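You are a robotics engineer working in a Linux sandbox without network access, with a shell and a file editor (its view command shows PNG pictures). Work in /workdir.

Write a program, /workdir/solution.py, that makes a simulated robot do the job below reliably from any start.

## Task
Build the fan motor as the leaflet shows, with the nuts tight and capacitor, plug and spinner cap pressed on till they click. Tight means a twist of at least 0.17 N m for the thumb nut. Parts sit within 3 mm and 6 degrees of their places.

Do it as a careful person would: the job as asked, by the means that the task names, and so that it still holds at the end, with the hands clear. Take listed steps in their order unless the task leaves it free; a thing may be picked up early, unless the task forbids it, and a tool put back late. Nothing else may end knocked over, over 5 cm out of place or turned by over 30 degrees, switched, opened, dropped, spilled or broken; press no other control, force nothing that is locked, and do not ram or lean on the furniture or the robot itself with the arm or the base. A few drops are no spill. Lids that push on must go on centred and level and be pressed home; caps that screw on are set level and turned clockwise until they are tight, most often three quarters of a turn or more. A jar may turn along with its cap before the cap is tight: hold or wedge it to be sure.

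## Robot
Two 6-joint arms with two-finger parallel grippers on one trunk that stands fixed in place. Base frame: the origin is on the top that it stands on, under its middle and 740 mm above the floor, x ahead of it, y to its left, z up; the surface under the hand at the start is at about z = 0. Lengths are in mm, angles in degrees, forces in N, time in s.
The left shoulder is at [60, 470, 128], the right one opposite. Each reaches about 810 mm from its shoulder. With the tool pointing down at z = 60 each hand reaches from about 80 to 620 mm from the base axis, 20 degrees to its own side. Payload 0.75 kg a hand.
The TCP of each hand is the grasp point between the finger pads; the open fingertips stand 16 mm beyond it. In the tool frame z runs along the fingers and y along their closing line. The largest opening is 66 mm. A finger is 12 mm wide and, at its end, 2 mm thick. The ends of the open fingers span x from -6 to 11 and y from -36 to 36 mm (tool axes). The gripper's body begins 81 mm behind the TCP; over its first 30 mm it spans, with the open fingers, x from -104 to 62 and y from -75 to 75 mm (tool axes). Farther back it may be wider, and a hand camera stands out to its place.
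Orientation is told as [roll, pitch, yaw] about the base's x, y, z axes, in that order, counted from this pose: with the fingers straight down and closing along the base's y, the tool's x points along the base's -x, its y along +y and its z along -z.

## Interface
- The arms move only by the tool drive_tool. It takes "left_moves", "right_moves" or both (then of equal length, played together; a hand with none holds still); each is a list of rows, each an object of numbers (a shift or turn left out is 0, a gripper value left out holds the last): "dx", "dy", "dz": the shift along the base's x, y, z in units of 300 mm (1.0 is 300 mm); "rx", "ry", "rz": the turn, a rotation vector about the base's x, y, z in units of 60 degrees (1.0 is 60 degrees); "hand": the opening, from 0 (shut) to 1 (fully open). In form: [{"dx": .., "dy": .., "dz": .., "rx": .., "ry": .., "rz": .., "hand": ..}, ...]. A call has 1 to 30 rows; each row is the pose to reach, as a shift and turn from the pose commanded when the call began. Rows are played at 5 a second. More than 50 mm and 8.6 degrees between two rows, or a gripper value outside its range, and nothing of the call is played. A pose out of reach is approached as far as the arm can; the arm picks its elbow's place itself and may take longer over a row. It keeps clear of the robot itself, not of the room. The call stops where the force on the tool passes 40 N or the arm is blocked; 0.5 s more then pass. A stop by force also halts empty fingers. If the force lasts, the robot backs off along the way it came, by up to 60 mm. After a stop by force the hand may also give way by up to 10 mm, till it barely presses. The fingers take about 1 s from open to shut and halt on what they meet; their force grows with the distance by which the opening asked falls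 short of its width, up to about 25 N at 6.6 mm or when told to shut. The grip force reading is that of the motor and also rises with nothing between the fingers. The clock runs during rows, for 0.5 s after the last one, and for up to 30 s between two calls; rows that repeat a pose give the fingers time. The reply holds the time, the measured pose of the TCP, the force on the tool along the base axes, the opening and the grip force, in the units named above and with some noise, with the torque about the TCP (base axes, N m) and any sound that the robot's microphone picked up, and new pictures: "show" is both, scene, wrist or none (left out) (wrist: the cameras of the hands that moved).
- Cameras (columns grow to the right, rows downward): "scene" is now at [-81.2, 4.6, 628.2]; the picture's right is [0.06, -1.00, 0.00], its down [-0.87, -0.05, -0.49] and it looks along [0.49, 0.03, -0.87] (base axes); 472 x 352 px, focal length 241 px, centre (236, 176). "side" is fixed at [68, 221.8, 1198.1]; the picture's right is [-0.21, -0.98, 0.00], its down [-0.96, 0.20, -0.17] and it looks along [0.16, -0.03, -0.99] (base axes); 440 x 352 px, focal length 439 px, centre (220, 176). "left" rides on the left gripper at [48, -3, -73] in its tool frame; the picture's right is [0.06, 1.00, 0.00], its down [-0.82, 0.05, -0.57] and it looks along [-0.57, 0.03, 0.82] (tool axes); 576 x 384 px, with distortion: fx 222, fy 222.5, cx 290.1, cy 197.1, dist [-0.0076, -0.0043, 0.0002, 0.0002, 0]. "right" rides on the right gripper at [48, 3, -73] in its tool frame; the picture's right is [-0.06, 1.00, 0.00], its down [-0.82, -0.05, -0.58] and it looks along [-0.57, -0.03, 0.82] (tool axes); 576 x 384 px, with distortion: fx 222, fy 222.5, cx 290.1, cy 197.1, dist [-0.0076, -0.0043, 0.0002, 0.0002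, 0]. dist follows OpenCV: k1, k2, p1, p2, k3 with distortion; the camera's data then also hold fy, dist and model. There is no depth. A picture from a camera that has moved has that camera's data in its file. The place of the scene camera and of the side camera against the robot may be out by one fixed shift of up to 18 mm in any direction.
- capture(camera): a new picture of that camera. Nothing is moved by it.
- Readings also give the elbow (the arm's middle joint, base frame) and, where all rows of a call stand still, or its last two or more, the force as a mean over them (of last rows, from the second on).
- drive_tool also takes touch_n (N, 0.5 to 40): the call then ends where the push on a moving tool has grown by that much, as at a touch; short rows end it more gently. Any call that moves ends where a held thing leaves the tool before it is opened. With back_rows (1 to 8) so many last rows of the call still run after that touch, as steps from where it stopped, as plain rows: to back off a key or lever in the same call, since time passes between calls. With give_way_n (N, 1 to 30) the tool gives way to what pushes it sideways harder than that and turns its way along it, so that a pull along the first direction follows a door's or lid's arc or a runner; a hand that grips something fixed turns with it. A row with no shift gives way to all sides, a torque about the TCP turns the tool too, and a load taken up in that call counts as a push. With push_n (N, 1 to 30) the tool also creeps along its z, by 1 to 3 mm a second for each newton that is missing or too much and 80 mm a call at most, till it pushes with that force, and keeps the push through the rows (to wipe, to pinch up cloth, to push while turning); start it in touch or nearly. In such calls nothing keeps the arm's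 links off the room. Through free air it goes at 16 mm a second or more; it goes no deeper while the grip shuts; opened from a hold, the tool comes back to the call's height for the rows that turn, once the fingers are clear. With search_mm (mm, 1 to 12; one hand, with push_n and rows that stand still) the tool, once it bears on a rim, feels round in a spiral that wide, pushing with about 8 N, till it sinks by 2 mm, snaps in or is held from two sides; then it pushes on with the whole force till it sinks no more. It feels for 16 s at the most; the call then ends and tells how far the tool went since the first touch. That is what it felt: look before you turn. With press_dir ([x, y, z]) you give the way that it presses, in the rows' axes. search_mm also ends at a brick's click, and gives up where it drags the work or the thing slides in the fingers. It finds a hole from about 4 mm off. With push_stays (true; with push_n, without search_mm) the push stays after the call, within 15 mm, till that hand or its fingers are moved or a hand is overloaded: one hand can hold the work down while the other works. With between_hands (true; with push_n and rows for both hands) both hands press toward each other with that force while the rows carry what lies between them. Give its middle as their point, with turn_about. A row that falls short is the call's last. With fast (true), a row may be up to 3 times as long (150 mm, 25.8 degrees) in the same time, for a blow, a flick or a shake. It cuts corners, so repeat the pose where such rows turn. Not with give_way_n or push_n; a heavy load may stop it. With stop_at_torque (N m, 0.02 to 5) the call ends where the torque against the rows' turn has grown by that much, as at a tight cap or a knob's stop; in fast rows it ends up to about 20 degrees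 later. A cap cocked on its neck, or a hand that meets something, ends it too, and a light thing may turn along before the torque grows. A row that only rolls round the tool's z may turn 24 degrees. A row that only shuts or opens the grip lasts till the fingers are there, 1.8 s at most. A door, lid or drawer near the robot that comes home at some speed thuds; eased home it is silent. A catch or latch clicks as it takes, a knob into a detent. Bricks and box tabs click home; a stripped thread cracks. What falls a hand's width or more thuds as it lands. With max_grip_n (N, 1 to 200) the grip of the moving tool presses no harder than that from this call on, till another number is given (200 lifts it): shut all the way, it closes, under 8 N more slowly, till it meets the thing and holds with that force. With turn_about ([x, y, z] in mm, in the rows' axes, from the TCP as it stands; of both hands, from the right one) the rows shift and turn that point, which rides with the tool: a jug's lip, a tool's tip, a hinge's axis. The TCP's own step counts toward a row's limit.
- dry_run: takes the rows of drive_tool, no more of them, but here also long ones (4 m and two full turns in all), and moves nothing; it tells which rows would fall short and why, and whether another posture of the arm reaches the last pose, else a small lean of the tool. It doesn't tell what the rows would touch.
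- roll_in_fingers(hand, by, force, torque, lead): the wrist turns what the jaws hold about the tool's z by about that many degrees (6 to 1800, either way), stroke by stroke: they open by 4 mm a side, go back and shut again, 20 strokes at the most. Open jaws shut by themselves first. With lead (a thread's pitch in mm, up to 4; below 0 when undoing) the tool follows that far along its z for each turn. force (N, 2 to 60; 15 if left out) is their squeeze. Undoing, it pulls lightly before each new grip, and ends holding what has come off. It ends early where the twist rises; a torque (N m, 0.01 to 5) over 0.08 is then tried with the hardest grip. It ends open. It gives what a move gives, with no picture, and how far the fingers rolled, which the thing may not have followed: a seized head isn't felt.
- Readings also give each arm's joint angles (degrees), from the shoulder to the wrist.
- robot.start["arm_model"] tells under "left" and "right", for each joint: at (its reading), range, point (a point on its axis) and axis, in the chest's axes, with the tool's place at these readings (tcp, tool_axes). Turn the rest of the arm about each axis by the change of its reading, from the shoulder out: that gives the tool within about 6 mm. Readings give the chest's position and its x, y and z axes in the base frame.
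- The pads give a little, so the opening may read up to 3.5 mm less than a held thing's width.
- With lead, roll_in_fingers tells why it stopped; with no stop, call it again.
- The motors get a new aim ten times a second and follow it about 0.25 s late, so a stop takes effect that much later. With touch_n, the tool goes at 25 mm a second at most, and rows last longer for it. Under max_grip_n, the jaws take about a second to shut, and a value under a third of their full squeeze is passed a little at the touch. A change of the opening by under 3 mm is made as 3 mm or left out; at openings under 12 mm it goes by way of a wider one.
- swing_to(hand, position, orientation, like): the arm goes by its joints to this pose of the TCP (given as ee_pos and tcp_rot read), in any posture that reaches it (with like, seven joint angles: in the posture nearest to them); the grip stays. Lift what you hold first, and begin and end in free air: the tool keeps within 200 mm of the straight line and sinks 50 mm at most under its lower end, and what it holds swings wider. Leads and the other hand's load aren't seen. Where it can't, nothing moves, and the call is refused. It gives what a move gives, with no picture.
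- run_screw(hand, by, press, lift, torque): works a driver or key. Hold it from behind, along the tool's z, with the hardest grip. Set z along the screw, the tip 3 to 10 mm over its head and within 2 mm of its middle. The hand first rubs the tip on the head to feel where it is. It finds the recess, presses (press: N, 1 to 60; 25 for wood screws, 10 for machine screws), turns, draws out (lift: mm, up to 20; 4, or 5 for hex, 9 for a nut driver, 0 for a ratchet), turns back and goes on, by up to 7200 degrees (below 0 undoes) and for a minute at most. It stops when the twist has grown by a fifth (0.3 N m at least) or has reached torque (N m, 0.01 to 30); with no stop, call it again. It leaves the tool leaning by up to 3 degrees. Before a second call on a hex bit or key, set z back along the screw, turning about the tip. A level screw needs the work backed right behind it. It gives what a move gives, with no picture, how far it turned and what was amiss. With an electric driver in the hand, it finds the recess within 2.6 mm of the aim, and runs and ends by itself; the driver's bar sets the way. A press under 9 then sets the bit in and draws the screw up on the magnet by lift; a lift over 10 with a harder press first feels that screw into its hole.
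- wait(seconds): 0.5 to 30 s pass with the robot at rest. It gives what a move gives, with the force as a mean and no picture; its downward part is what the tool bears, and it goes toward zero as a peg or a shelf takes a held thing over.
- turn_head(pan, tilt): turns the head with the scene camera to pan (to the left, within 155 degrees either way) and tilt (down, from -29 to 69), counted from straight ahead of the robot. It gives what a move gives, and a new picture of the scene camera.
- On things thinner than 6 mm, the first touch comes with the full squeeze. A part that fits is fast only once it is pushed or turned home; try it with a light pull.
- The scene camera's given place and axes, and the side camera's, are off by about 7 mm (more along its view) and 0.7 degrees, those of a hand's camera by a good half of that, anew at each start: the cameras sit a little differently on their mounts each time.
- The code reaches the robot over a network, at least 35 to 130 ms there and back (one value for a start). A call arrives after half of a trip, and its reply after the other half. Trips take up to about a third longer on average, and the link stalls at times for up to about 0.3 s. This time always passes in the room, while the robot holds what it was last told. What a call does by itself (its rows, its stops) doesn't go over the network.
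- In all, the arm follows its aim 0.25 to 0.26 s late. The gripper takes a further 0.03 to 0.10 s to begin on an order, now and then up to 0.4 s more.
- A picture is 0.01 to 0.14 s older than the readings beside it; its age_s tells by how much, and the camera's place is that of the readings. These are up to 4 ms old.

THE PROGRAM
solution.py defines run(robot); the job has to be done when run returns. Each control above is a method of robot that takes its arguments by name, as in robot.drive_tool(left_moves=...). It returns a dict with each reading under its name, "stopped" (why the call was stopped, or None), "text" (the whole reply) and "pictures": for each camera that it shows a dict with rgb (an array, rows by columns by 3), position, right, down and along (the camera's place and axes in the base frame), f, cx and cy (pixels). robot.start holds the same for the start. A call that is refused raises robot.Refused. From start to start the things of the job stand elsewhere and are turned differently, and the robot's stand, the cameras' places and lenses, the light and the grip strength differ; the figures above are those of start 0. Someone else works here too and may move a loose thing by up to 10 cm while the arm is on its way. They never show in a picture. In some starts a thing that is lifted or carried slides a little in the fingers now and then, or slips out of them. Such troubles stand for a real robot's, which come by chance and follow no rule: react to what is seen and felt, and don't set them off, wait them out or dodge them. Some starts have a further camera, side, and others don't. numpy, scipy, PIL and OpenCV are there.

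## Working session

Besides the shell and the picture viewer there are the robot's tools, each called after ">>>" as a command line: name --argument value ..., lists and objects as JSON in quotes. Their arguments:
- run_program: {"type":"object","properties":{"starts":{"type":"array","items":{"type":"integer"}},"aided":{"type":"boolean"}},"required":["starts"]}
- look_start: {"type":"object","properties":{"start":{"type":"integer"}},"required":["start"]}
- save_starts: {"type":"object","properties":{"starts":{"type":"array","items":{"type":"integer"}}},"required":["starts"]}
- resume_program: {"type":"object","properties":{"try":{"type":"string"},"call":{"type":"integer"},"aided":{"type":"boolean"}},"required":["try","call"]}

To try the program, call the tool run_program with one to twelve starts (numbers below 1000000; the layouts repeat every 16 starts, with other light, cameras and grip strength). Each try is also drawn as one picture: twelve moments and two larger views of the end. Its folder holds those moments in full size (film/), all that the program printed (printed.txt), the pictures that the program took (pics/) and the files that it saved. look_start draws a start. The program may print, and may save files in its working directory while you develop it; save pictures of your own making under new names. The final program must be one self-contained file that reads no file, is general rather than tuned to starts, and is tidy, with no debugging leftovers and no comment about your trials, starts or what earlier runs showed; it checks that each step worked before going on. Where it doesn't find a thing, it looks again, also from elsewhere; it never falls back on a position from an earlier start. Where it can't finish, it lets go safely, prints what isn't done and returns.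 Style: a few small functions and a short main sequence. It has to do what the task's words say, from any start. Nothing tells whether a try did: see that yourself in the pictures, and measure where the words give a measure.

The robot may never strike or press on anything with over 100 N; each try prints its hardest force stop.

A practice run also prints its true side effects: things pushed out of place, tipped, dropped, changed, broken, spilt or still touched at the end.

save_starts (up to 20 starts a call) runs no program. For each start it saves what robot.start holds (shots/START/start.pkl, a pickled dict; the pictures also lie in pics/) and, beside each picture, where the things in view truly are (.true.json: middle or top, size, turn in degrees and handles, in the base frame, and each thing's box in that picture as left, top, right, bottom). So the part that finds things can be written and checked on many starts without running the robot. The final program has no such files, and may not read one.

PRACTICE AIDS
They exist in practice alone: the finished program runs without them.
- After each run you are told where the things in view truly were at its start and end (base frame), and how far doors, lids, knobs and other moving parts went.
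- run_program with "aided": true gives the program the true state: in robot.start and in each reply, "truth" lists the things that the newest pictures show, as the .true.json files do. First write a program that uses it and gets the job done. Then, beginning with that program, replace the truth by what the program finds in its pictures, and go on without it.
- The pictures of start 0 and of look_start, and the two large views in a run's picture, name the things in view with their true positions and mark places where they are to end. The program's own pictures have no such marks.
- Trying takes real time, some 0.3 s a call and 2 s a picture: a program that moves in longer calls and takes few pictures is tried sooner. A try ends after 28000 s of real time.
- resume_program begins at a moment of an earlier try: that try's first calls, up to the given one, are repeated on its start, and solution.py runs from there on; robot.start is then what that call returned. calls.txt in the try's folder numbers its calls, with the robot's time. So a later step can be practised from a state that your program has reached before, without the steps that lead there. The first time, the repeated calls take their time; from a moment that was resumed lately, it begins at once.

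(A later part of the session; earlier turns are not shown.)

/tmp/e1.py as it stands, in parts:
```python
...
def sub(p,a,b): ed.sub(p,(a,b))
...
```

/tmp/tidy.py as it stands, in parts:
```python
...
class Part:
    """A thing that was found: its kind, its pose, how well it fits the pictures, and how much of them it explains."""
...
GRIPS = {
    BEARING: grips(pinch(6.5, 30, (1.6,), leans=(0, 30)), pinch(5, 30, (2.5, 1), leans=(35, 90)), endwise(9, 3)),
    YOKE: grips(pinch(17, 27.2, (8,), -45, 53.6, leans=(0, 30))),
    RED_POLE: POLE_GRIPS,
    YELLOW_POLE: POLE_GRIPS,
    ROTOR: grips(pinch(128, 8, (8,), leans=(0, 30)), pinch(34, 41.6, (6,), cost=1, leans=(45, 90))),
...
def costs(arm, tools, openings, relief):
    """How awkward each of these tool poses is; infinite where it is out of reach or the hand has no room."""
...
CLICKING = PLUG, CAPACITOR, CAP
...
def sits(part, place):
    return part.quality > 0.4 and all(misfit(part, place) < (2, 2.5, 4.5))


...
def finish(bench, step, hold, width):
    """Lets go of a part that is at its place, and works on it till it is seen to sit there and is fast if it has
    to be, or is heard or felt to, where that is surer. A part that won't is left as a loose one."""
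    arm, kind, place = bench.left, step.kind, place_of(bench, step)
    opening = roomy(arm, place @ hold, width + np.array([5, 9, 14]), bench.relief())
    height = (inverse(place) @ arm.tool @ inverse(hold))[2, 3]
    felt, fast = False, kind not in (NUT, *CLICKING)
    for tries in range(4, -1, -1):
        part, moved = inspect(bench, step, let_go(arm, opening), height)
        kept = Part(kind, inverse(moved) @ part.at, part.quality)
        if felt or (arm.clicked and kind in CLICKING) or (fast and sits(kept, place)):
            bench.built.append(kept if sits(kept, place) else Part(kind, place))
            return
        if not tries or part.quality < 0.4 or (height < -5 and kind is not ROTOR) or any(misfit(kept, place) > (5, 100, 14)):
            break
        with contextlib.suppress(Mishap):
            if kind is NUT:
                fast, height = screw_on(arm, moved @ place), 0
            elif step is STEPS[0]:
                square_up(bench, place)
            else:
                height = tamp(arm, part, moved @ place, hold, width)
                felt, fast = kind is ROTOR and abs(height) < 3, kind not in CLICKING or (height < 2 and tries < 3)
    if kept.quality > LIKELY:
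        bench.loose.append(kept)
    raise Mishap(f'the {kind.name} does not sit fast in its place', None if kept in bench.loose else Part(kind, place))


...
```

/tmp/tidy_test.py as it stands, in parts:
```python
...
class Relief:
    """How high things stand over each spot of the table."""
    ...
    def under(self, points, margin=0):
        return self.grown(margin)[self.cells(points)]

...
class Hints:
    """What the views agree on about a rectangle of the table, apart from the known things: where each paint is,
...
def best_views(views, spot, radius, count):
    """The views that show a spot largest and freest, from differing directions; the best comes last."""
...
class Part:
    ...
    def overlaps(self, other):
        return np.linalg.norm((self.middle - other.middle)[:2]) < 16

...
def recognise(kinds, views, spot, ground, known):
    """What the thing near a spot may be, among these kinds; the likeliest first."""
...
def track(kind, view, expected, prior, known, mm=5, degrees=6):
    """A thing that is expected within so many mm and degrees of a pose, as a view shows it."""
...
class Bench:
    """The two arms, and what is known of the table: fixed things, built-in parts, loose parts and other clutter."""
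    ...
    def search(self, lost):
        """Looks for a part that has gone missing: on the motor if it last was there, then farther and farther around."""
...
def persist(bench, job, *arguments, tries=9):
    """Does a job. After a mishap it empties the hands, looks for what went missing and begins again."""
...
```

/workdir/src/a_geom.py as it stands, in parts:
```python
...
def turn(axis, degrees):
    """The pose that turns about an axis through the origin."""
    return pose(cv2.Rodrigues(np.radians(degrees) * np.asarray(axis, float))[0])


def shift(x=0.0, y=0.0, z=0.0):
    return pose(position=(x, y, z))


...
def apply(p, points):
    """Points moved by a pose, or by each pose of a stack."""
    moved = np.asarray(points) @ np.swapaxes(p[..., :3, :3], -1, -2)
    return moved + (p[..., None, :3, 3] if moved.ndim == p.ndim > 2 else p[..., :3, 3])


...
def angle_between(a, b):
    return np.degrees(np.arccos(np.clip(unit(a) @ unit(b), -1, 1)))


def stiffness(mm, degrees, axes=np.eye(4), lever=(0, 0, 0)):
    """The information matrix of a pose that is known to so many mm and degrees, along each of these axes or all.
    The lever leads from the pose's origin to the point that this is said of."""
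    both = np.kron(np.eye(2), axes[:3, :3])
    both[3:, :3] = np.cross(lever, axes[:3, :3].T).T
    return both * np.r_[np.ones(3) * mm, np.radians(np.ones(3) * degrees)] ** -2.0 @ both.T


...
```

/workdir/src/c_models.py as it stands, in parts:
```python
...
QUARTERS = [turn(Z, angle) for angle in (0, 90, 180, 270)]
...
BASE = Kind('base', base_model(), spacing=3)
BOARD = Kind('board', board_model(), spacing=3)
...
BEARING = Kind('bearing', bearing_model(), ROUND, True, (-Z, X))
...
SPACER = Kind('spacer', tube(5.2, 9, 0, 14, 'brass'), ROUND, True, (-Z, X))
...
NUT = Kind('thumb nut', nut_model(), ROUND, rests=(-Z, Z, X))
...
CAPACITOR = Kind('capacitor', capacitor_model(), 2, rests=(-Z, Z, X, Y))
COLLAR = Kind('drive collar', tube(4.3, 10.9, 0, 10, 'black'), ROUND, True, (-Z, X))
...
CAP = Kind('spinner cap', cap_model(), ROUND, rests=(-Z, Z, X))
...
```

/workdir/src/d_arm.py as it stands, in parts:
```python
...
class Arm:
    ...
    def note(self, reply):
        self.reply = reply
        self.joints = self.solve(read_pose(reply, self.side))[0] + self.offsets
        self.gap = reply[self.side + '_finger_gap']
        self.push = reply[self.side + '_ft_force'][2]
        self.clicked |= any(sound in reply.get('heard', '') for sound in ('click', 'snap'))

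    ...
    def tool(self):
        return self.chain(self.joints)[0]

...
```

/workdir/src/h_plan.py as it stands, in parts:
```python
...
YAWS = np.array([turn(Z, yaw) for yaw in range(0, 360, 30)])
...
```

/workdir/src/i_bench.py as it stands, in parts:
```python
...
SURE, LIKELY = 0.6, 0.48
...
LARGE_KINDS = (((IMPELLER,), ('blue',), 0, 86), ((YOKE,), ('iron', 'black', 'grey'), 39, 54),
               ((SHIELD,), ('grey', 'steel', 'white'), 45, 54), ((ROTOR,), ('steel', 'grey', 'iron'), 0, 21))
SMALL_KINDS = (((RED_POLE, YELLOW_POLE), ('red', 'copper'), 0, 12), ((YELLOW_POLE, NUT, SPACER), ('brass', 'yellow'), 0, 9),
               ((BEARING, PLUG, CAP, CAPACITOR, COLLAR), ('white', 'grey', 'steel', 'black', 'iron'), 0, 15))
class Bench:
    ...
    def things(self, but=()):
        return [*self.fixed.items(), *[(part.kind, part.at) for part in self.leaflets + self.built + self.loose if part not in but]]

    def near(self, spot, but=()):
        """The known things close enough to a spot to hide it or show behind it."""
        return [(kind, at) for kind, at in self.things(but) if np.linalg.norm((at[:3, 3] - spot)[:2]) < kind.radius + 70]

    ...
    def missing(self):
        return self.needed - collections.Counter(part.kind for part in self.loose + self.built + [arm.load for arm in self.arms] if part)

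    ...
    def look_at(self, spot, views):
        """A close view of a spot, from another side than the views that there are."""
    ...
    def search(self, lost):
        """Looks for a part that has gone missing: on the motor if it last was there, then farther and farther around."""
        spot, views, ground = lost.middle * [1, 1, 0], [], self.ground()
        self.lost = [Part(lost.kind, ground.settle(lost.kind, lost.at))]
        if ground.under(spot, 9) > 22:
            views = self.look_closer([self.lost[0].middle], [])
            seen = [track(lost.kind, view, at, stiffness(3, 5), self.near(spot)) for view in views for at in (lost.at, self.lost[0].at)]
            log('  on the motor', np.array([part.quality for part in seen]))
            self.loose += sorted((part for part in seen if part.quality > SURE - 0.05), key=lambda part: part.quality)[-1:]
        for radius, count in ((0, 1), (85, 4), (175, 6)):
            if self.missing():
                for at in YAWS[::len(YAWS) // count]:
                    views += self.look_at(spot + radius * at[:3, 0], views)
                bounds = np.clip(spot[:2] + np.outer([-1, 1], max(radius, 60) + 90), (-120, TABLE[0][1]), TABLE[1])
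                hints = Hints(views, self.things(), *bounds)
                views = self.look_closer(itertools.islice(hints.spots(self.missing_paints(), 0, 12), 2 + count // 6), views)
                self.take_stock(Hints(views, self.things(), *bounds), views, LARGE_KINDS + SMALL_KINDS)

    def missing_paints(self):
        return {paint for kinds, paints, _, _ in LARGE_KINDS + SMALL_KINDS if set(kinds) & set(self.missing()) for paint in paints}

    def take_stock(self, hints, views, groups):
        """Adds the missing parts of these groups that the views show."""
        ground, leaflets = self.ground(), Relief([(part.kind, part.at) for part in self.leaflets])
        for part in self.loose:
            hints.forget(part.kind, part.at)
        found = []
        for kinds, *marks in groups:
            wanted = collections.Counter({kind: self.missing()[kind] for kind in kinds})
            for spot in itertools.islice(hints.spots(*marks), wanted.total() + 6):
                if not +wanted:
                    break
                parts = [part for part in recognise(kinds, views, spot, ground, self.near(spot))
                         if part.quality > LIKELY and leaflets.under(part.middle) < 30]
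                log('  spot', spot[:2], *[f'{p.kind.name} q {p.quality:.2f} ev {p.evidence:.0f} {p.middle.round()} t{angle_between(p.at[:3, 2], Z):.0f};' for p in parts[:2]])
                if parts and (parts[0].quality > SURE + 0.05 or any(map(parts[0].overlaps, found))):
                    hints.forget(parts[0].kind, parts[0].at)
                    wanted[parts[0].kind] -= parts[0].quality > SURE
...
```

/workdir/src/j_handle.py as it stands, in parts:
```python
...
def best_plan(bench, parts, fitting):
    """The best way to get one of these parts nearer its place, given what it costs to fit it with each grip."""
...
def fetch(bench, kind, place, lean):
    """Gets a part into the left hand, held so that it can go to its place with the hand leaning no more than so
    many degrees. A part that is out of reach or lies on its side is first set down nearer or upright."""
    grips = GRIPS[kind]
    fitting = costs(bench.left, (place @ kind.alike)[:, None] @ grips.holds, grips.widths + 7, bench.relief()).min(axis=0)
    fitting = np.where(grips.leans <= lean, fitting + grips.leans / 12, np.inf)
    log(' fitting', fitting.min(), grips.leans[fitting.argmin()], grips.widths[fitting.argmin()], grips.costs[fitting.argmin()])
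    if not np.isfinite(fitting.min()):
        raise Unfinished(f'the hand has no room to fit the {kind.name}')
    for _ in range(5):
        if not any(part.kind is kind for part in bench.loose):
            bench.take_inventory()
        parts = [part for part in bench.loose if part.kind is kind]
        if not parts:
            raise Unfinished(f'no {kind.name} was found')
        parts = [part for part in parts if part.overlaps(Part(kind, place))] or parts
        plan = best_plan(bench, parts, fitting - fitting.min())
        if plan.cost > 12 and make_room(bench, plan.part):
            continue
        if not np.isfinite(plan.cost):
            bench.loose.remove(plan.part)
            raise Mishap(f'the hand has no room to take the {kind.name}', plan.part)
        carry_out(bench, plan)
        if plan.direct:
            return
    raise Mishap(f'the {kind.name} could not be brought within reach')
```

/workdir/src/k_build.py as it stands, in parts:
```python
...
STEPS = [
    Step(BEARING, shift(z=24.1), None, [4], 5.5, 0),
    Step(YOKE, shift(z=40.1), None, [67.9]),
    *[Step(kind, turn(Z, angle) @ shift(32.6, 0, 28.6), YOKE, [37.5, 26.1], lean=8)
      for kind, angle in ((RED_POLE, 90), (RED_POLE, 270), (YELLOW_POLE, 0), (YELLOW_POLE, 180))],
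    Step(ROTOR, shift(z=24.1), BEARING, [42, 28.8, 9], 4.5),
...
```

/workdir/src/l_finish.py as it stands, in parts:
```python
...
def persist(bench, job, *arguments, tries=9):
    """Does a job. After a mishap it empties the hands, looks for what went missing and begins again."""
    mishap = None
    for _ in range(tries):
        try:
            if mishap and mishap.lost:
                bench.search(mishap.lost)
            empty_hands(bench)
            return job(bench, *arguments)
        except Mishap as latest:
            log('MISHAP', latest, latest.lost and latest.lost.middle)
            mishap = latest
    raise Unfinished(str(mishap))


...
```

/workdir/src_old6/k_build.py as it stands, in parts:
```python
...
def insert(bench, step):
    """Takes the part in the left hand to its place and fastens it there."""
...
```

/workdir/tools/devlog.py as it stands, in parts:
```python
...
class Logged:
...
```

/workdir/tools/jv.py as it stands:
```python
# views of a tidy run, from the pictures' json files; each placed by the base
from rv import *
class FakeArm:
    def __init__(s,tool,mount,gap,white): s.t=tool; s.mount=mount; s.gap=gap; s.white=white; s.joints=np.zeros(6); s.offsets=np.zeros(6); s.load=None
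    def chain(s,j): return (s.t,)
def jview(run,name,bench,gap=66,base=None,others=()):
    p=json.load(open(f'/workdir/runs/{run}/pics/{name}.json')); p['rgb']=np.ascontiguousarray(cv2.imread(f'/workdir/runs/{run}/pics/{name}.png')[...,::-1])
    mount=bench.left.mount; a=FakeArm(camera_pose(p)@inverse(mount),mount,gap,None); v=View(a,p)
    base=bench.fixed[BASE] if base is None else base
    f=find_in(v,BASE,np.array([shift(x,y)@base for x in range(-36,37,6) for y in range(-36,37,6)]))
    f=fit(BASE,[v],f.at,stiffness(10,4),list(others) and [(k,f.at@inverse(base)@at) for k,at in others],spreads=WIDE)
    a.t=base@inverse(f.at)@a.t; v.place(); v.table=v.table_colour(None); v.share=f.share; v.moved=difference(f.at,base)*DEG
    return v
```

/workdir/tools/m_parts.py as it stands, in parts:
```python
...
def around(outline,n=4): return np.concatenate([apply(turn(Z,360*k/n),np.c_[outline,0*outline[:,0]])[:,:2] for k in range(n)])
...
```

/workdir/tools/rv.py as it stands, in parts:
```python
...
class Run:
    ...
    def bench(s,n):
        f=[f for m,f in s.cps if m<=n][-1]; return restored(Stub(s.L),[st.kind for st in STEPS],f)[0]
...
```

View /workdir/view/m.png

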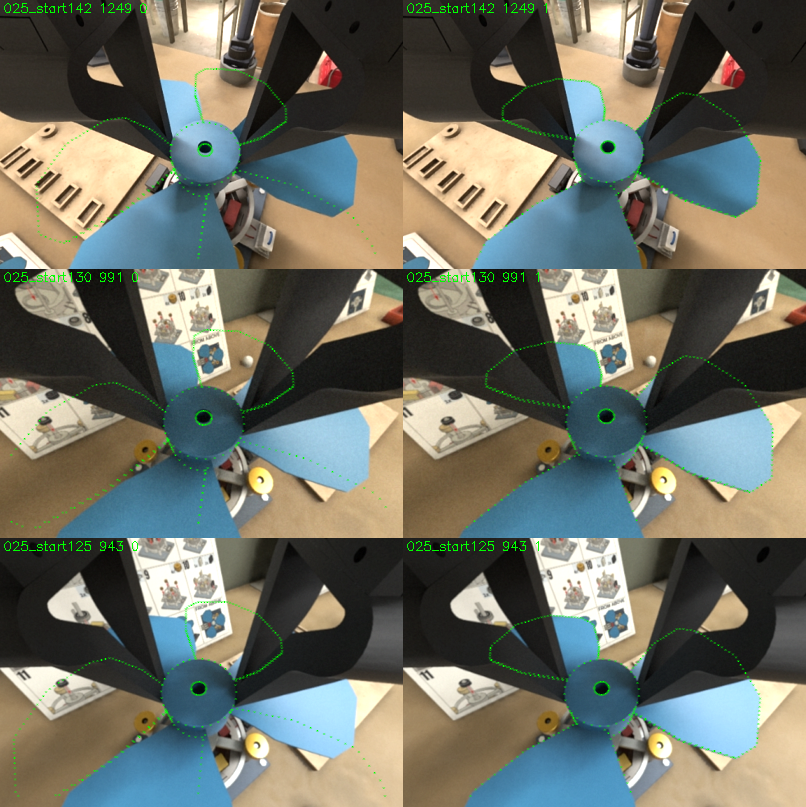

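```bash
cd /workdir; python3 - <<'E'
import sys; sys.path.insert(0,'tools'); import ed
ed.sub('src/i_bench.py',
('''        """Looks for a part that has gone missing: on the motor if it last was there, then farther and farther around."""''',
 '''        """Looks for a part that has gone missing: where it last was, then farther and farther around, then all over the motor."""'''),
('''                self.take_stock(Hints(views, self.things(), *bounds), views, LARGE_KINDS + SMALL_KINDS)

''','''                self.take_stock(Hints(views, self.things(), *bounds), views, LARGE_KINDS + SMALL_KINDS)
        if self.missing()[lost.kind] and lost.kind.radius < 40:
            self.search_motor(lost.kind)

    def search_motor(self, kind):
        """Looks for a small part that has fallen on the motor. A find counts once a further view bears it out."""
        middle, ground, views = self.fixed[BASE][:3, 3], self.ground(), []
        for at in QUARTERS:
            views += self.look_at(middle + 25 * at[:3, 0] + min(ground.under(middle, 50), 80) * Z, views)
        spots = [middle + radius * at[:3, 0] for radius, stride in ((24, 2), (48, 1)) for at in YAWS[::stride] if views]
        parts = [part for spot in spots for part in recognise([kind], views, spot, ground, self.near(spot))[:1]
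                 if part.quality > SURE and not any(other.kind is kind and other.overlaps(part) for other in self.built)]
        log('  over the motor', len(views), *[f'q {p.quality:.2f} ev {p.evidence:.0f} {p.middle.round()};' for p in parts])
        for part in sorted(parts, key=lambda part: -part.evidence)[:2]:
            for view in self.look_at(part.middle, views):
                seen = track(kind, view, part.at, stiffness(3, 5), self.near(part.middle), 2, 3)
                log('  borne out', seen.quality)
                if seen.quality > SURE:
                    return self.loose.append(seen)

'''))
E
grep -n "MISHAP" runs/02[0-4]_start*/dev.txt runs/01[89]_start*/dev.txt | grep -v "None$" | cut -c1-150 | head -60
```

```text
runs/020_start75/dev.txt:228:[225 659s] MISHAP the yellow pole is no longer where it was [214.91 -76.03  25.05]
runs/020_start76/dev.txt:79:[91 401s] MISHAP the bearing slipped out of the fingers [441.68 123.19 113.16]
runs/020_start76/dev.txt:840:[820 1868s] MISHAP the thumb nut slipped out of the fingers [145.5    4.19  41.15]
runs/020_start77/dev.txt:860:[910 2262s] MISHAP the impeller slipped out of the fingers [473.4  515.13  48.05]
runs/020_start78/dev.txt:109:[121 454s] MISHAP the red pole is no longer where it was [121.92 -83.1   25.28]
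runs/020_start79/dev.txt:168:[176 600s] MISHAP the fingers missed the red pole [453.68  68.05  14.14]
runs/020_start79/dev.txt:177:[185 629s] MISHAP the fingers missed the red pole [457.52  66.79  14.41]
runs/020_start79/dev.txt:200:[212 711s] MISHAP the fingers missed the red pole [338.96  51.03  28.15]
runs/020_start79/dev.txt:366:[389 1126s] MISHAP the fingers missed the rotor [479.96 -38.72  71.74]
runs/020_start80/dev.txt:323:[323 896s] MISHAP the end shield slipped out of the fingers [402.44 282.18  55.02]
runs/020_start81/dev.txt:82:[98 419s] MISHAP the stator yoke slipped out of the fingers [171.93 286.32 205.88]
runs/020_start81/dev.txt:269:[286 848s] MISHAP the rotor slipped out of the fingers [143.2  -52.35 111.27]
runs/020_start82/dev.txt:77:[94 410s] MISHAP the stator yoke is no longer where it was [ 76.69 273.59  12.98]
runs/020_start82/dev.txt:149:[163 576s] MISHAP the fingers missed the red pole [135.95 229.13  14.05]
runs/020_start82/dev.txt:1032:[1083 2536s] MISHAP the fingers missed the impeller [260.55 529.24  14.06]
runs/020_start84/dev.txt:174:[171 569s] MISHAP the yellow pole slipped out of the fingers [159.71 -34.8   59.12]
runs/020_start84/dev.txt:320:[318 889s] MISHAP the bearing slipped out of the fingers [ 531.09 -162.36   36.51]
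runs/020_start84/dev.txt:345:[345 963s] MISHAP the bearing slipped out of the fingers [304.67 -13.03 134.66]
runs/020_start84/dev.txt:479:[471 1223s] MISHAP the fingers missed the thumb nut [447.84 -17.83   8.09]
runs/020_start84/dev.txt:747:[756 1848s] MISHAP the plug is no longer where it was [ 107.86 -117.79    5.35]
runs/020_start84/dev.txt:893:[923 2210s] MISHAP the capacitor slipped out of the fingers [211.97 -22.5  103.2 ]
runs/020_start86/dev.txt:144:[201 709s] MISHAP the fingers missed the red pole [146.09  19.96  25.43]
runs/020_start86/dev.txt:220:[283 907s] MISHAP the fingers missed the yellow pole [390.53  30.78  25.6 ]
runs/020_start86/dev.txt:753:[807 1918s] MISHAP the thumb nut does not sit fast in its place [276.37  88.57 104.5 ]
runs/020_start86/dev.txt:937:[1002 2328s] MISHAP the plug is no longer where it was [219.85  21.7    5.95]
runs/020_start86/dev.txt:1057:[1133 2619s] MISHAP the fingers missed the impeller [355.77 550.98  12.25]
runs/020_start86/dev.txt:1065:[1145 2647s] MISHAP the fingers missed the impeller [337.33 544.88  12.43]
runs/020_start87/dev.txt:302:[325 934s] MISHAP the fingers missed the rotor [134.08 -60.39  70.98]
runs/020_start88/dev.txt:230:[230 654s] MISHAP the hand has no room to take the yellow pole [ 540.   -122.33   14.55]
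runs/020_start88/dev.txt:235:[240 692s] MISHAP the hand has no room to take the yellow pole [ 540.49 -123.16   14.27]
runs/020_start88/dev.txt:245:[245 708s] MISHAP the hand has no room to take the yellow pole [ 542.14 -123.12   14.2 ]
runs/020_start88/dev.txt:250:[253 741s] MISHAP the hand has no room to take the yellow pole [ 540.9  -123.08   14.54]
runs/020_start88/dev.txt:256:[258 759s] MISHAP the hand has no room to take the yellow pole [ 540.77 -122.19   14.48]
runs/020_start88/dev.txt:261:[265 788s] MISHAP the hand has no room to take the yellow pole [ 540.63 -123.03   14.11]
runs/021_start101/dev.txt:1222:[1274 2824s] MISHAP the capacitor slipped out of the fingers [283.15  -0.23  46.99]
runs/021_start90/dev.txt:80:[112 431s] MISHAP the red pole is no longer where it was [414.72  55.63  25.28]
runs/021_start90/dev.txt:1562:[1655 3577s] MISHAP the fingers missed the spinner cap [133.94 -64.29  11.72]
runs/021_start93/dev.txt:39:[71 323s] MISHAP the spinner cap is no longer where it was [282.13  37.24  16.88]
runs/021_start94/dev.txt:90:[123 444s] MISHAP the red pole is no longer where it was [121.32 -84.43  25.24]
runs/021_start94/dev.txt:114:[154 543s] MISHAP the red pole slipped out of the fingers [121.11 -84.18  57.02]
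runs/021_start94/dev.txt:576:[591 1400s] MISHAP the end shield slipped out of the fingers [487.54 331.27  54.77]
runs/021_start94/dev.txt:1492:[1559 3092s] MISHAP the thumb nut does not sit fast in its place [328.75  36.03 104.5 ]
runs/021_start94/dev.txt:3153:[3292 6204s] MISHAP the capacitor is no longer where it was [200.4  -28.66  14.85]
runs/021_start94/dev.txt:3169:[3353 6448s] MISHAP the capacitor slipped out of the fingers [186.95 -36.31  34.36]
runs/021_start94/dev.txt:3282:[3479 6706s] MISHAP the capacitor does not sit fast in its place [370.33  -7.39  39.1 ]
runs/021_start95/dev.txt:262:[302 926s] MISHAP the yellow pole slipped out of the fingers [264.63 152.74 199.84]
runs/021_start95/dev.txt:1339:[1394 3109s] MISHAP the capacitor does not sit fast in its place [313.7  149.08  39.1 ]
runs/021_start95/dev.txt:1357:[1408 3150s] MISHAP the fingers missed the capacitor [315.84 159.86  39.65]
runs/021_start97/dev.txt:290:[342 926s] MISHAP the fingers missed the spacer [ 388.   -105.37   18.79]
runs/021_start97/dev.txt:1344:[1421 2906s] MISHAP the thumb nut does not sit fast in its place [281.38 174.85 104.5 ]
runs/021_start98/dev.txt:458:[490 1243s] MISHAP the thumb nut is no longer where it was [ 340.95 -361.25    6.76]
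runs/022_start110/dev.txt:273:[282 700s] MISHAP the red pole slipped out of the fingers [378.11 246.33 123.97]
runs/022_start110/dev.txt:314:[326 834s] MISHAP the red pole slipped out of the fingers [162.13 -41.02  56.42]
runs/022_start110/dev.txt:395:[405 1042s] MISHAP the red pole slipped out of the fingers [105.14 -50.05 133.74]
runs/022_start110/dev.txt:488:[499 1271s] MISHAP the yellow pole slipped out of the fingers [187.75 -32.11 134.6 ]
runs/022_start110/dev.txt:628:[631 1550s] MISHAP the rotor slipped out of the fingers [ 368.15 -376.63  110.17]
runs/022_start110/dev.txt:726:[736 1784s] MISHAP the bearing slipped out of the fingers [144.68 -49.77 112.45]
runs/022_start111/dev.txt:111:[146 533s] MISHAP the red pole slipped out of the fingers [129.96  54.5  145.52]
runs/022_start111/dev.txt:122:[158 572s] MISHAP the fingers missed the red pole [179.8   14.74  14.89]
runs/022_start111/dev.txt:282:[332 1013s] MISHAP the yellow pole is no longer where it was [128.41  56.09  27.82]
```

```bash
cd /workdir; cat > tools/tmot.py <<'E'
from jv import *
def trial(b,kind,pool,tag):
    pool=list(pool); b.loose=[p for p in b.loose if p.kind is not kind]; n=len(b.loose)
    def look_at(spot,views):
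        left=[v for v in pool if v not in views]
        return best_views(left,spot,20,1) if left else []
    b.look_at=look_at; t=time.time(); b.search_motor(kind)
    print(tag,kind.name,'pool',len(pool),'FOUND '+str(b.loose[-1].middle) if len(b.loose)>n else 'nothing','%.0fs'%(time.time()-t),flush=True); del b.loose[n:]
R=Run('024_start102'); n=[m for m,f in R.cps if f.endswith('_s8.z')][0]; b=R.bench(n); b.lost=[]
others=[(p.kind,p.at) for p in b.built]
V=[jview('025_start118',nm+'_left',b,66,others=others) for nm in ('490','491','494','496','499','503','506')]
for k in (BEARING,SPACER,NUT,CAP,CAPACITOR): trial(b,k,V,'118')
# what poses the real look_at picks
b=R.bench(n); b.lost=[]; b.left.note(R.L[n][2])
class FV:
    def __init__(s,at): s.at=at
    def shows(s,p): return np.ones(len(p),bool)
def look(arm,tool,**k):
    print('   look',arm.side,tool[:3,3],'tilt %.0f'%angle_between(tool[:3,2],-Z),'cam',(tool@arm.mount)[:3,3]-b.fixed[BASE][:3,3]); return FV(tool@arm.mount)
b.look=look; views=[]; m=b.fixed[BASE][:3,3]
for at in QUARTERS: views+=b.look_at(m+25*at[:3,0]+80*Z,views)
views+=b.look_at(np.array([297,132,84.]),views)
for s in (100,103,107,112):
    R=Run(f'024_start{s}'); n=R.cps[0][0]; b=R.bench(n); b.lost=[]
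    pool=[R.view(k,b,'left') for k in range(1,n+1) if 'left' in R.L[k][2]['pictures']]
    pool=[v for v in pool if np.linalg.norm(v.at[:3,3]-b.fixed[BASE][:3,3])<330]
    for k in (BEARING,COLLAR): trial(b,k,pool,f'empty {s}')
E
time python3 tools/tmot.py
```

```text
  over the motor 4 q 0.72 ev 154 [297. 132.  83.];
  borne out 0.6563232376626813
118 bearing pool 7 FOUND [296.15 134.76  80.14] 5s
  over the motor 4
118 spacer pool 7 nothing 3s
  over the motor 4
118 thumb nut pool 7 nothing 4s
  over the motor 4
118 spinner cap pool 7 nothing 4s
  over the motor 4
118 capacitor pool 7 nothing 5s
   look left [340.62 122.85 222.  ] tilt 0 cam [ 46.94  38.07 300.28]
   look left [319.62 191.72 216.9 ] tilt 20 cam [ -0.03 137.53 272.68]
   look left [294.62 166.72 216.9 ] tilt 20 cam [-25.03 112.53 272.68]
   look left [274.61  78.79 211.42] tilt 20 cam [-25.95 -39.94 302.74]
   look left [329.   150.47 220.9 ] tilt 20 cam [ 74.81  58.51 276.68]
  over the motor 4 q 0.62 ev 24 [305. 243.  46.]; q 0.61 ev 10 [293. 236.  39.];
  borne out 0.5176292119848966
  borne out 0.026704071989385403
empty 100 bearing pool 16 nothing 2s
  over the motor 4
empty 100 drive collar pool 16 nothing 2s
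  over the motor 4
empty 103 bearing pool 21 nothing 2s
  over the motor 4
empty 103 drive collar pool 21 nothing 2s
  over the motor 4
empty 107 bearing pool 20 nothing 2s
  over the motor 4
empty 107 drive collar pool 20 nothing 2s
  over the motor 4 q 0.62 ev 14 [286. 154.  53.]; q 0.69 ev 31 [273. 125.  57.];
  borne out 0.1168372151362833
  borne out 0.42964343841366165
empty 112 bearing pool 24 nothing 3s
  over the motor 4
empty 112 drive collar pool 24 nothing 2s
real	0m44.101s
user	0m43.066s
sys	0m0.992s
```

```bash
cd /workdir; python3 - <<'E'
import sys; sys.path.insert(0,'tools'); import ed
ed.sub('src/i_bench.py',
('''        parts = [part for spot in spots for part in recognise([kind], views, spot, ground, self.near(spot))[:1]
                 if part.quality > SURE and not any(other.kind is kind and other.overlaps(part) for other in self.built)]
''','''        parts = [part for spot in spots for part in recognise([kind], views, spot, ground, self.near(spot))[:1]
                 if part.quality > SURE and part.evidence > 45]
        parts = [part for part in parts if not any(other.kind is kind and other.overlaps(part) for other in self.built)]
'''),
('''                    return self.loose.append(seen)
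''','''                    self.loose.append(seen)
                    return
'''))
ed.sub('src/j_handle.py',
('''    many degrees. A part that is out of reach or lies on its side is first set down nearer or upright."""
    grips = GRIPS[kind]
    fitting = costs(bench.left, (place @ kind.alike)[:, None] @ grips.holds, grips.widths + 7, bench.relief()).min(axis=0)
''','''    many degrees. One that lies on the motor comes first. A part that is out of reach or lies on its side is first
    set down nearer or upright."""
    def fallen(part):
        return part.kind is kind and (part.middle[2] > 50 or part.overlaps(Part(kind, place)))

    grips, relief = GRIPS[kind], bench.relief(but=list(filter(fallen, bench.loose)))
    fitting = costs(bench.left, (place @ kind.alike)[:, None] @ grips.holds, grips.widths + 7, relief).min(axis=0)
'''),
('''        parts = [part for part in parts if part.overlaps(Part(kind, place))] or parts
        plan = best_plan(bench, parts, fitting - fitting.min())
''','''        plan = best_plan(bench, list(filter(fallen, parts)) or parts, fitting - fitting.min())
'''))
ed.sub('src/l_finish.py',
('''            bench.built.append(kept if sits(kept, place) else Part(kind, place))
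            return
''','''            bench.built.append(kept if sits(kept, place) else Part(kind, place))
            if kind in CLICKING and not arm.clicked:
                print(f'The {kind.name} is pressed home, but no click was heard.')
            return
'''),
('''            log('MISHAP', latest, latest.lost and latest.lost.middle)
''','''            log('MISHAP', latest, latest.lost and latest.lost.middle)
            print(f'Mishap: {latest}.')
'''))
E
python3 tools/tidy.py /tmp/cand.py; diff solution_025.py /tmp/cand.py; cat tools/dry.py | head -70; cat exp/dry7.py
```

```text
undefined set()
unused set()
2182 lines; longest 146 ; over 120: 69
1520c1520
<         """Looks for a part that has gone missing: on the motor if it last was there, then farther and farther around."""
---
>         """Looks for a part that has gone missing: where it last was, then farther and farther around, then all over the motor."""
1534a1535,1552
>         if self.missing()[lost.kind] and lost.kind.radius < 40:
>             self.search_motor(lost.kind)
> 
>     def search_motor(self, kind):
>         """Looks for a small part that has fallen on the motor. A find counts once a further view bears it out."""
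>         middle, ground, views = self.fixed[BASE][:3, 3], self.ground(), []
>         for at in QUARTERS:
>             views += self.look_at(middle + 25 * at[:3, 0] + min(ground.under(middle, 50), 80) * Z, views)
>         spots = [middle + radius * at[:3, 0] for radius, stride in ((24, 2), (48, 1)) for at in YAWS[::stride] if views]
>         parts = [part for spot in spots for part in recognise([kind], views, spot, ground, self.near(spot))[:1]
>                  if part.quality > SURE and part.evidence > 45]
>         parts = [part for part in parts if not any(other.kind is kind and other.overlaps(part) for other in self.built)]
>         for part in sorted(parts, key=lambda part: -part.evidence)[:2]:
>             for view in self.look_at(part.middle, views):
>                 seen = track(kind, view, part.at, stiffness(3, 5), self.near(part.middle), 2, 3)
>                 if seen.quality > SURE:
>                     self.loose.append(seen)
>                     return
1637c1655,1656
<     The rotor, when it is seen along its shaft, shows too little of its depth and must be tried at many angles."""
---
>     The rotor, when it is seen along its shaft, shows too little of its depth and must be tried at many angles.
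>     The impeller may also have turned on its round hub."""
1639a1659
>     spins = range(-12, 13, 3) if load.kind is IMPELLER else (0,)
1647,1648c1667,1668
<         for degrees, slide in itertools.product(*stage):
<             fitted = fit(load.kind, [view], view.tool @ swung(degrees, slide) @ load.at, prior, others, masked=False)
---
>         for degrees, slide, spin in itertools.product(*stage, spins):
>             fitted = fit(load.kind, [view], view.tool @ swung(degrees, slide) @ load.at @ turn(Z, spin), prior, others, masked=False)
1778,1780c1798,1804
<     many degrees. A part that is out of reach or lies on its side is first set down nearer or upright."""
<     grips = GRIPS[kind]
<     fitting = costs(bench.left, (place @ kind.alike)[:, None] @ grips.holds, grips.widths + 7, bench.relief()).min(axis=0)
---
>     many degrees. One that lies on the motor comes first. A part that is out of reach or lies on its side is first
>     set down nearer or upright."""
>     def fallen(part):
>         return part.kind is kind and (part.middle[2] > 50 or part.overlaps(Part(kind, place)))
> 
>     grips, relief = GRIPS[kind], bench.relief(but=list(filter(fallen, bench.loose)))
>     fitting = costs(bench.left, (place @ kind.alike)[:, None] @ grips.holds, grips.widths + 7, relief).min(axis=0)
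1790,1791c1814
<         parts = [part for part in parts if part.overlaps(Part(kind, place))] or parts
<         plan = best_plan(bench, parts, fitting - fitting.min())
---
>         plan = best_plan(bench, list(filter(fallen, parts)) or parts, fitting - fitting.min())
2055a2079,2080
>             if kind in CLICKING and not arm.clicked:
>                 print(f'The {kind.name} is pressed home, but no click was heard.')
2130a2156
>             print(f'Mishap: {latest}.')
from fake import *
import dev
st=int(sys.argv[2]) if len(sys.argv)>2 else 0
K=dev._kinds(); B,P=pickle.load(open('/workdir/view/cal1.pkl','rb'))[st][1]
things=[(BASE,B),(BOARD,P)]+[(K[n],at) for n,at,q,ok in pickle.load(open(f'/workdir/view/gt{st}.pkl','rb'))]
things.append((Solid(box(0,4,-210,210,0,300,'white'),50),B@shift(175)@turn(Y,15)))
os.makedirs(f'/tmp/dry{st}',exist_ok=True); src=open(sys.argv[1]).read(); os.chdir(f'/tmp/dry{st}'); dev._LOG=open('dev.txt','w'); exec(compile(src,sys.argv[1],'exec'),vars(dev)); r=Fake(st,things)
if os.environ.get('PROF'):
    import cProfile,pstats; pr=cProfile.Profile(); pr.runcall(dev.run,r); pstats.Stats(pr).sort_stats('cumtime').print_stats(40)
else: dev.run(r)
print('calls',r.n,'pics',r.pics,'t',r.t)
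def run(robot):
    r = Logged(robot); bench = Bench(r, [s.kind for s in STEPS]); t = _time.process_time(); bad = []
    B = robot.things[0][1]; bench.fixed = {BASE: B, BOARD: robot.things[1][1]}; bench.clutter = np.zeros_like(Relief([]).heights)
    for arm in bench.arms: arm.white = None
    rest = robot.things[2:-1]; first = int(_os.environ.get('FIRST', 7))
    for step in STEPS[:first]:
        th = next(x for x in rest if x[0] is step.kind); rest = [x for x in rest if x is not th]; th[1] = B @ step.place; bench.built.append(Part(step.kind, th[1]))
    bench.loose = [Part(k, at, 0.8, 100) for k, at in rest]
    for n, step in list(enumerate(STEPS))[first:int(_os.environ.get('LAST', 19))]:
        log('STEP', n, step.kind.name, 'cpu %.0f' % (_time.process_time() - t))
        try:
            if n in (0, 17): persist(bench, prepare, n, tries=3)
            persist(bench, build, step, tries=2)
        except Unfinished as e:
            log('UNFINISHED', e); bad.append(n)
        except Exception:
            log('CRASH', _tb.format_exc()); bad.append(-n)
    persist(bench, clear_away)
    log('END', bad); print('step', n, 'bad', bad, 'cpu %.0f' % (_time.process_time() - t))
```

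```bash
cd /workdir; cat > exp/dry9.py <<'E'
def run(robot):
    r = Logged(robot); bench = Bench(r, [s.kind for s in STEPS]); t = _time.process_time()
    B = robot.things[0][1]; bench.fixed = {BASE: B, BOARD: robot.things[1][1]}; bench.clutter = np.zeros_like(Relief([]).heights)
    for arm in bench.arms: arm.white = None
    rest = robot.things[2:-1]
    for step in STEPS[:8]:
        th = next(x for x in rest if x[0] is step.kind); rest = [x for x in rest if x is not th]; th[1] = B @ step.place; bench.built.append(Part(step.kind, th[1]))
    th = next(x for x in rest if x[0] is BEARING); rest = [x for x in rest if x is not th]
    th[1] = B @ shift(-22.5, 0, 83.5) @ turn(Y, 42) @ shift(*-BEARING.middle)
    bench.loose = [Part(k, at, 0.8, 100) for k, at in rest]
    bench.search(Part(BEARING, B @ shift(-30, 10, 190)))
    print('found', [p.middle for p in bench.loose if p.kind is BEARING], 'true', apply(th[1], BEARING.middle))
    persist(bench, build, STEPS[8], tries=2)
    print('built', len(bench.built), 'cpu %.0f' % (_time.process_time() - t))
E
(timeout 280 python3 tools/dry.py exp/dry9.py 0 2>&1 | tail -8; grep -v "spot\|trim" /tmp/dry0/dev.txt | cut -c1-170 | head -30) > /tmp/d9.txt &
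(FIRST=16 LAST=19 timeout 280 python3 tools/dry.py exp/dry7.py 1 2>&1 | tail -5; grep "hold\|SEEN" /tmp/dry1/dev.txt | cut -c1-170) > /tmp/d7.txt; wait; cat /tmp/d9.txt /tmp/d7.txt
```

```text
found [array([296.96, 128.54,  83.64])] true [297.   128.54  83.5 ]
built 9 cpu 58
calls 52 pics 32 t 157.19999999999996
[2 8s]   on the motor [ 0.27  0.42 -0.06  0.4 ]
[34 124s]   over the motor 4 q 1.16 ev 464 [297. 129.  83.]; q 1.10 ev 346 [297. 128.  83.];
[35 128s]   borne out 1.1842713797406619
[35 128s]  fitting 0.30111895871449607 0.0 30 0.0
[35 128s]  plans [1.29]
[35 128s]  plan bearing [296.96 128.54  83.64] direct left cost 1.3 lean 8 width 30 tool tilt 35
[36 132s]    refit bearing q 1.15 [] [-0.32 -0.11 -0.04 -0.32  1.74  0.74]
[38 134s]    at grip [-0.02  0.01 -0.06 -0.    0.01  0.01] push -0.2
[39 135s]    gripped gap 28.7 (width 30.0) force 0.0
[40 137s]    hold bearing gap 28.7 len 436 [0.82] [ 0.46 -0.1  -0.22  0.66  2.64  0.12] 
[42 143s]    hold bearing gap 28.7 len 700 [0.8] [-0.05 -0.04  0.06  0.24 -0.18 -0.38] 
[42 143s]    base share 0.66 len 1717 [-0.04  0.    0.06  0.03 -0.    0.06]
[42 143s]    guide rotor share 0.63 len 396 [-0.01  0.05 -0.03  0.01  0.01 -0.  ] lean 0.0 
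[44 144s]   over rim 82 [-0.02  0.4  85.22 -0.34 -0.25  0.03] push -0.2
[45 146s]   dipped 82 [ 0.5  -0.32 74.84  0.77  0.58  0.03] push -0.2
[47 149s]   over rim 32.6 [ 0.09 -0.09 35.6  -0.36 -0.2   0.04] push -0.2
[48 151s]   dipped 32.6 [-0.1   0.16 25.44  0.73  0.6   0.04] push -0.2
[50 155s]   sunk [ 0.11  0.15 -6.03 -0.01 -0.    0.03] push -0.2
[50 155s]  PECK bearing (0, 0) height -6.0 IN
[52 157s]    base share 0.68 len 2036 [-0.04  0.01  0.06  0.    0.04  0.02]
[52 157s]  SEEN bearing released at -6.0 [1.19] [ 0.01 -0.06  0.   -0.14 -0.25  0.41] sits 
Mishap: the fingers missed the impeller.
Mishap: the fingers missed the impeller.
step 18 bad [17] cpu 34
calls 61 pics 18 t 130.30000000000007
[6 11s]    hold drive collar gap 20.8 len 322 [0.79] [-0.07  0.29  0.18 -0.38 -0.04  0.05] 
[7 16s]    hold drive collar gap 20.8 len 322 [0.77] [-0.02  0.02  0.01 -0.1  -0.12  0.09] 
[14 27s]  SEEN drive collar released at -6.2 [1.07] [-0.06 -0.02 -0.07  0.18  0.01  0.01] sits 
[35 72s]    hold spinner cap gap 25.1 len 302 [0.81] [ 0.04 -0.08  0.49  0.01  0.5  -0.14] 
[37 79s]    hold spinner cap gap 25.1 len 303 [0.83] [-0.02 -0.02  0.07  0.07  0.09 -0.1 ] 
[50 107s]    hold spinner cap gap 25.0 len 304 [0.86] [ 0.03 -0.1  -0.09  0.08  0.1   0.09] 
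[52 115s]    hold spinner cap gap 25.0 len 304 [0.79] [ 0.   -0.02 -0.01  0.06 -0.   -0.04] 
[59 124s]  SEEN spinner cap released at -11.9 [1.06] [ 0.02 -0.03 -0.35 -0.11  0.08  0.27] sits 
```

```bash
cd /workdir; grep -n "impeller\|gripped\|at grip" /tmp/dry1/dev.txt | cut -c1-170; grep -n -B2 -A14 "gap" tools/fake.py | sed -n 1,60p; FIRST=17 LAST=18 timeout 280 python3 tools/dry.py exp/dry7.py 0 2>&1 | tail -5; grep "hold\|SEEN\|gripped" /tmp/dry0/dev.txt | cut -c1-170
```

```text
7:[4 9s]    at grip [-0.12 -0.27  0.    0.08 -0.03 -0.01] push -0.1
8:[5 10s]    gripped gap 20.8 (width 22.0) force 0.0
19:[14 27s] STEP 17 impeller cpu 8
22:[14 27s]  plan impeller [320.33 504.65  18.17] direct left cost 0.2 lean 0 width 42 tool tilt 0
23:[16 35s]    refit impeller q 1.23 [-0.04 -0.04] [-0.02  0.02  0.02 -0.01 -0.02  0.01]
25:[18 38s]    at grip [-0.24 -0.14 -0.   -0.   -0.01  0.05] push -0.1
26:[19 39s]    gripped gap 44.6 (width 42.0) force 0.0
27:[21 42s] MISHAP the fingers missed the impeller [320.31 504.67  18.19]
28:[23 48s]   spot [320.31 501.67] impeller q 1.25 ev 293 [320. 505.  13.] t0;
31:[23 48s]  plan impeller [324.54 525.57  13.16] direct left cost 0.1 lean 0 width 42 tool tilt 0
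32:[24 51s]    refit impeller q 1.23 [0.13 0.14] [ 0.05 -0.   -0.01  0.05 -0.05  0.05]
34:[26 53s]    at grip [-0.04 -0.19 -0.03  0.05 -0.   -0.05] push -0.1
35:[27 54s]    gripped gap 44.2 (width 42.0) force 0.0
36:[29 57s] MISHAP the fingers missed the impeller [324.56 525.55  13.16]
37:[29 57s] UNFINISHED the fingers missed the impeller
44:[33 69s]    at grip [-0.    0.04  0.04 -0.    0.    0.  ] push 0.5
45:[34 70s]    gripped gap 25.1 (width 26.0) force 0.1
55:[48 105s]    at grip [-0.22  0.1   0.01 -0.    0.   -0.02] push -0.1
56:[49 106s]    gripped gap 25.0 (width 26.0) force 0.0
3-class Refused(Exception): pass
4-TO_RGB=np.linalg.inv(TO_COLOUR); WOOD=np.log(np.array([140,112,80.])+10)@TO_COLOUR
5:def render(cam,things,tool,gap):
6-    K=lens(444,580.7,394.7); im=np.zeros((768,1152,3),np.uint8); im[:]=[140,112,80]
7-    yy,xx=np.mgrid[0:768,0:1152].astype(np.float32); zb=np.zeros((768,1152),np.float32)
8:    fingers=[(Solid(loft(c.reshape(-1,4,3)[::s],'black'),100),tool) for c in finger_corners(gap) for s in (1,-1)]
9-    for s,at in things+fingers:
10-        f=s.front(at,cam[:3,3]); T=apply(inverse(cam)@at,s.triangles[f]); n=unit(s.areas[f]@at[:3,:3].T)
11-        col=(np.exp((WOOD+PAINT_MEANS[s.paints[f]]+np.outer(n@[-.25,.15,.45]-.3,[1,0,0]))@TO_RGB)-10).clip(0,255)
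12-        for t,c in zip(T,col):
13-            if t[:,2].min()<3: continue
14-            p=t@K.T; p=p[:,:2]/p[:,2:]; x0,y0=np.floor(p.min(0)).clip(0,2000).astype(int); x1,y1=np.ceil(p.max(0)).clip(0,2000).astype(int)+1
15-            if x0>=1152 or y0>=768: continue
16-            try: W=np.linalg.inv(np.c_[p,np.ones(3)].T).astype(np.float32)
17-            except np.linalg.LinAlgError: continue
18-            X_,Y_=xx[y0:y1,x0:x1],yy[y0:y1,x0:x1]; w=[a*X_+b*Y_+c_ for a,b,c_ in W]; d=sum(wi/z for wi,z in zip(w,t[:,2])); m=(w[0]>=0)&(w[1]>=0)&(w[2]>=0)&(d>zb[y0:y1,x0:x1])
19-            zb[y0:y1,x0:x1][m]=d[m]; im[y0:y1,x0:x1][m]=c
20-    return cv2.resize(im,(576,384),interpolation=cv2.INTER_AREA)
21-class Fake:
22-    Refused=Refused
--
26-    def picture(s,h):
27-        cam=s.c[h]@s.arms[h].mount; s.pics+=1
28:        return {h:dict(rgb=render(cam,[tuple(t) for t in s.things],s.c[h],s.o[h+'_finger_gap']),position=cam[:3,3],right=cam[:3,0],down=cam[:3,1],along=cam[:3,2],f=222,cx=290.1,cy=197.1)}
29-    def out(s,show=None):
30-        s.n+=1
31-        for h,c in s.c.items():
32-            s.o[h+'_ee_pos']=c[:3,3].tolist(); s.o[h+'_tcp_rot']=Rotation.from_matrix((c@FINGERS_DOWN)[:3,:3]).as_euler('xyz',degrees=True).tolist()
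33-        s.o['time_s']=s.t; s.o['stopped']=None; s.o['text']=''; s.o['heard']='snap' if s.n%7==0 else ''; s.o['pictures']=s.picture(show) if show else {}; return dict(s.o)
34:    def grip(s,h,gap):
35:        if (gap<1 or abs(gap-18.7)<.01) and h not in s.held:
36-            tip=apply(s.c[h],[3,0,13]); t=min(s.things[2:],key=lambda t:np.linalg.norm(apply(t[1],t[0].points)-tip,axis=1).min())
37-            q=apply(inverse(s.c[h])@t[1],t[0].points); q=q[(abs(q[:,0]-3)<15)&(abs(q[:,2]-8)<14)&(abs(q[:,1])<25)]
38-            if len(q): s.held[h]=(t,inverse(s.c[h])@t[1],np.ptp(q[:,1]))
39:        elif gap>=1 and abs(gap-18.7)>.01 and h in s.held:
40-            t=s.held.pop(h)[0]; low=apply(t[1],t[0].hull)[:,2].min()
41-            if low<8: t[1]=shift(z=-low)@t[1]
42-            for st in STEPS:
43-                p=s.things[0][1]@st.place; a=(p@t[0].alike); a=a[np.argmin(np.linalg.norm((a-t[1])[:,:3]*[30,30,30,1],axis=(1,2)))]
44-                if st.kind is t[0] and np.linalg.norm((a-t[1])[:3,3])<13: t[1]=shift(z=max(5.5-1.2*s.turns.get(id(t),0),0)*(st.kind is NUT))@a
45:        s.o[h+'_finger_gap']=s.held[h][2]-1 if h in s.held else gap
46-    def drive_tool(s,show=None,**kw):
47-        for h in s.c:
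48-            rows=kw.get(h+'_moves')
49-            if rows is None: continue
50-            assert 1<=len(rows)<=30; last=c0=s.cmd[h]; moved=h
51-            for r in rows:
52-                p=nudged(c0,np.array([r.get(k,0) for k in ('dx','dy','dz','rx','ry','rz')])*np.repeat([300,np.pi/3],3)); d=difference(p,last); last=s.cmd[h]=p
53-                assert np.linalg.norm(d[:3])<=50 and np.degrees(np.linalg.norm(d[3:]))<=(24 if np.linalg.norm(d[:3])<1e-6 else 8.6),d
54-                q,ok=s.arms[h].solve(p)
55-                if ok<-3: print('call',s.n,h,'out of reach',p[:3,3],q)
56-                A=s.arms[h]; A.load=Part(s.held[h][0][0],s.held[h][1]) if h in s.held else None; s.q[h]=s.q[h].clip(q-A.lead_for(q,1),q-A.lead_for(q,-1)); p=s.c[h]=A.chain(s.q[h])[0]
57-                if h in s.held: s.held[h][0][1]=p@s.held[h][1]
58-                if 'hand' in r: s.grip(h,66*r['hand'])
59-            s.t+=len(rows)*.2+.5
Mishap: the fingers missed the impeller.
Mishap: the fingers missed the impeller.
step 17 bad [17] cpu 6
calls 18 pics 7 t 40.800000000000004
[5 12s]    gripped gap 44.2 (width 42.0) force 0.0
[14 32s]    gripped gap 44.2 (width 42.0) force 0.0
```

```bash
cd /workdir; sed -i 's/np.ptp(q\[:,1\]))/min(np.ptp(q[:,1]),41.7))/' tools/fake.py; FIRST=17 LAST=18 timeout 280 python3 tools/dry.py exp/dry7.py 0 2>&1 | tail -5; grep "hold\|SEEN\|gripped" /tmp/dry0/dev.txt | cut -c1-170; cp -r src src_old15; python3 tools/tidy.py solution.py; cp solution.py solution_026.py; python3 -c "import ast;ast.parse(open('solution.py').read());import solution"; grep -n "log(\|dump(\|DBG\|open(" solution.py; df -h /workdir | tail -1
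```

```text
step 17 bad [] cpu 14
calls 18 pics 4 t 41.19999999999999
[5 12s]    gripped gap 40.7 (width 42.0) force 0.0
[6 14s]    hold impeller gap 40.7 len 1660 [0.83] [-0.    0.16 -0.01  0.01  0.04  0.01] 
[9 25s]    hold impeller gap 40.7 len 1654 [0.84] [ 0.02  0.01 -0.01  0.02  0.    0.01] 
[16 35s]  SEEN impeller released at -6.0 [1.23] [ 0.02  0.01  0.05  0.02 -0.02  0.02] sits 
undefined set()
unused set()
2182 lines; longest 146 ; over 120: 69
697:        colours = np.log(self.sample(self.project(np.r_[below, [self.at[:3, 3]]])[None])[0] + np.float32(10)) @ TO_COLOUR
702:        return np.log(rgb + np.float32(10)) @ TO_COLOUR - self.table
820:        paints = np.log((density + 2) / (expected + 2)).clip(-2, 2) / 2
1575:        for part in sorted(found, key=lambda part: -part.quality - np.log(abs(part.evidence))):
/dev/vda        252G  9.8G   72G  13% /
```

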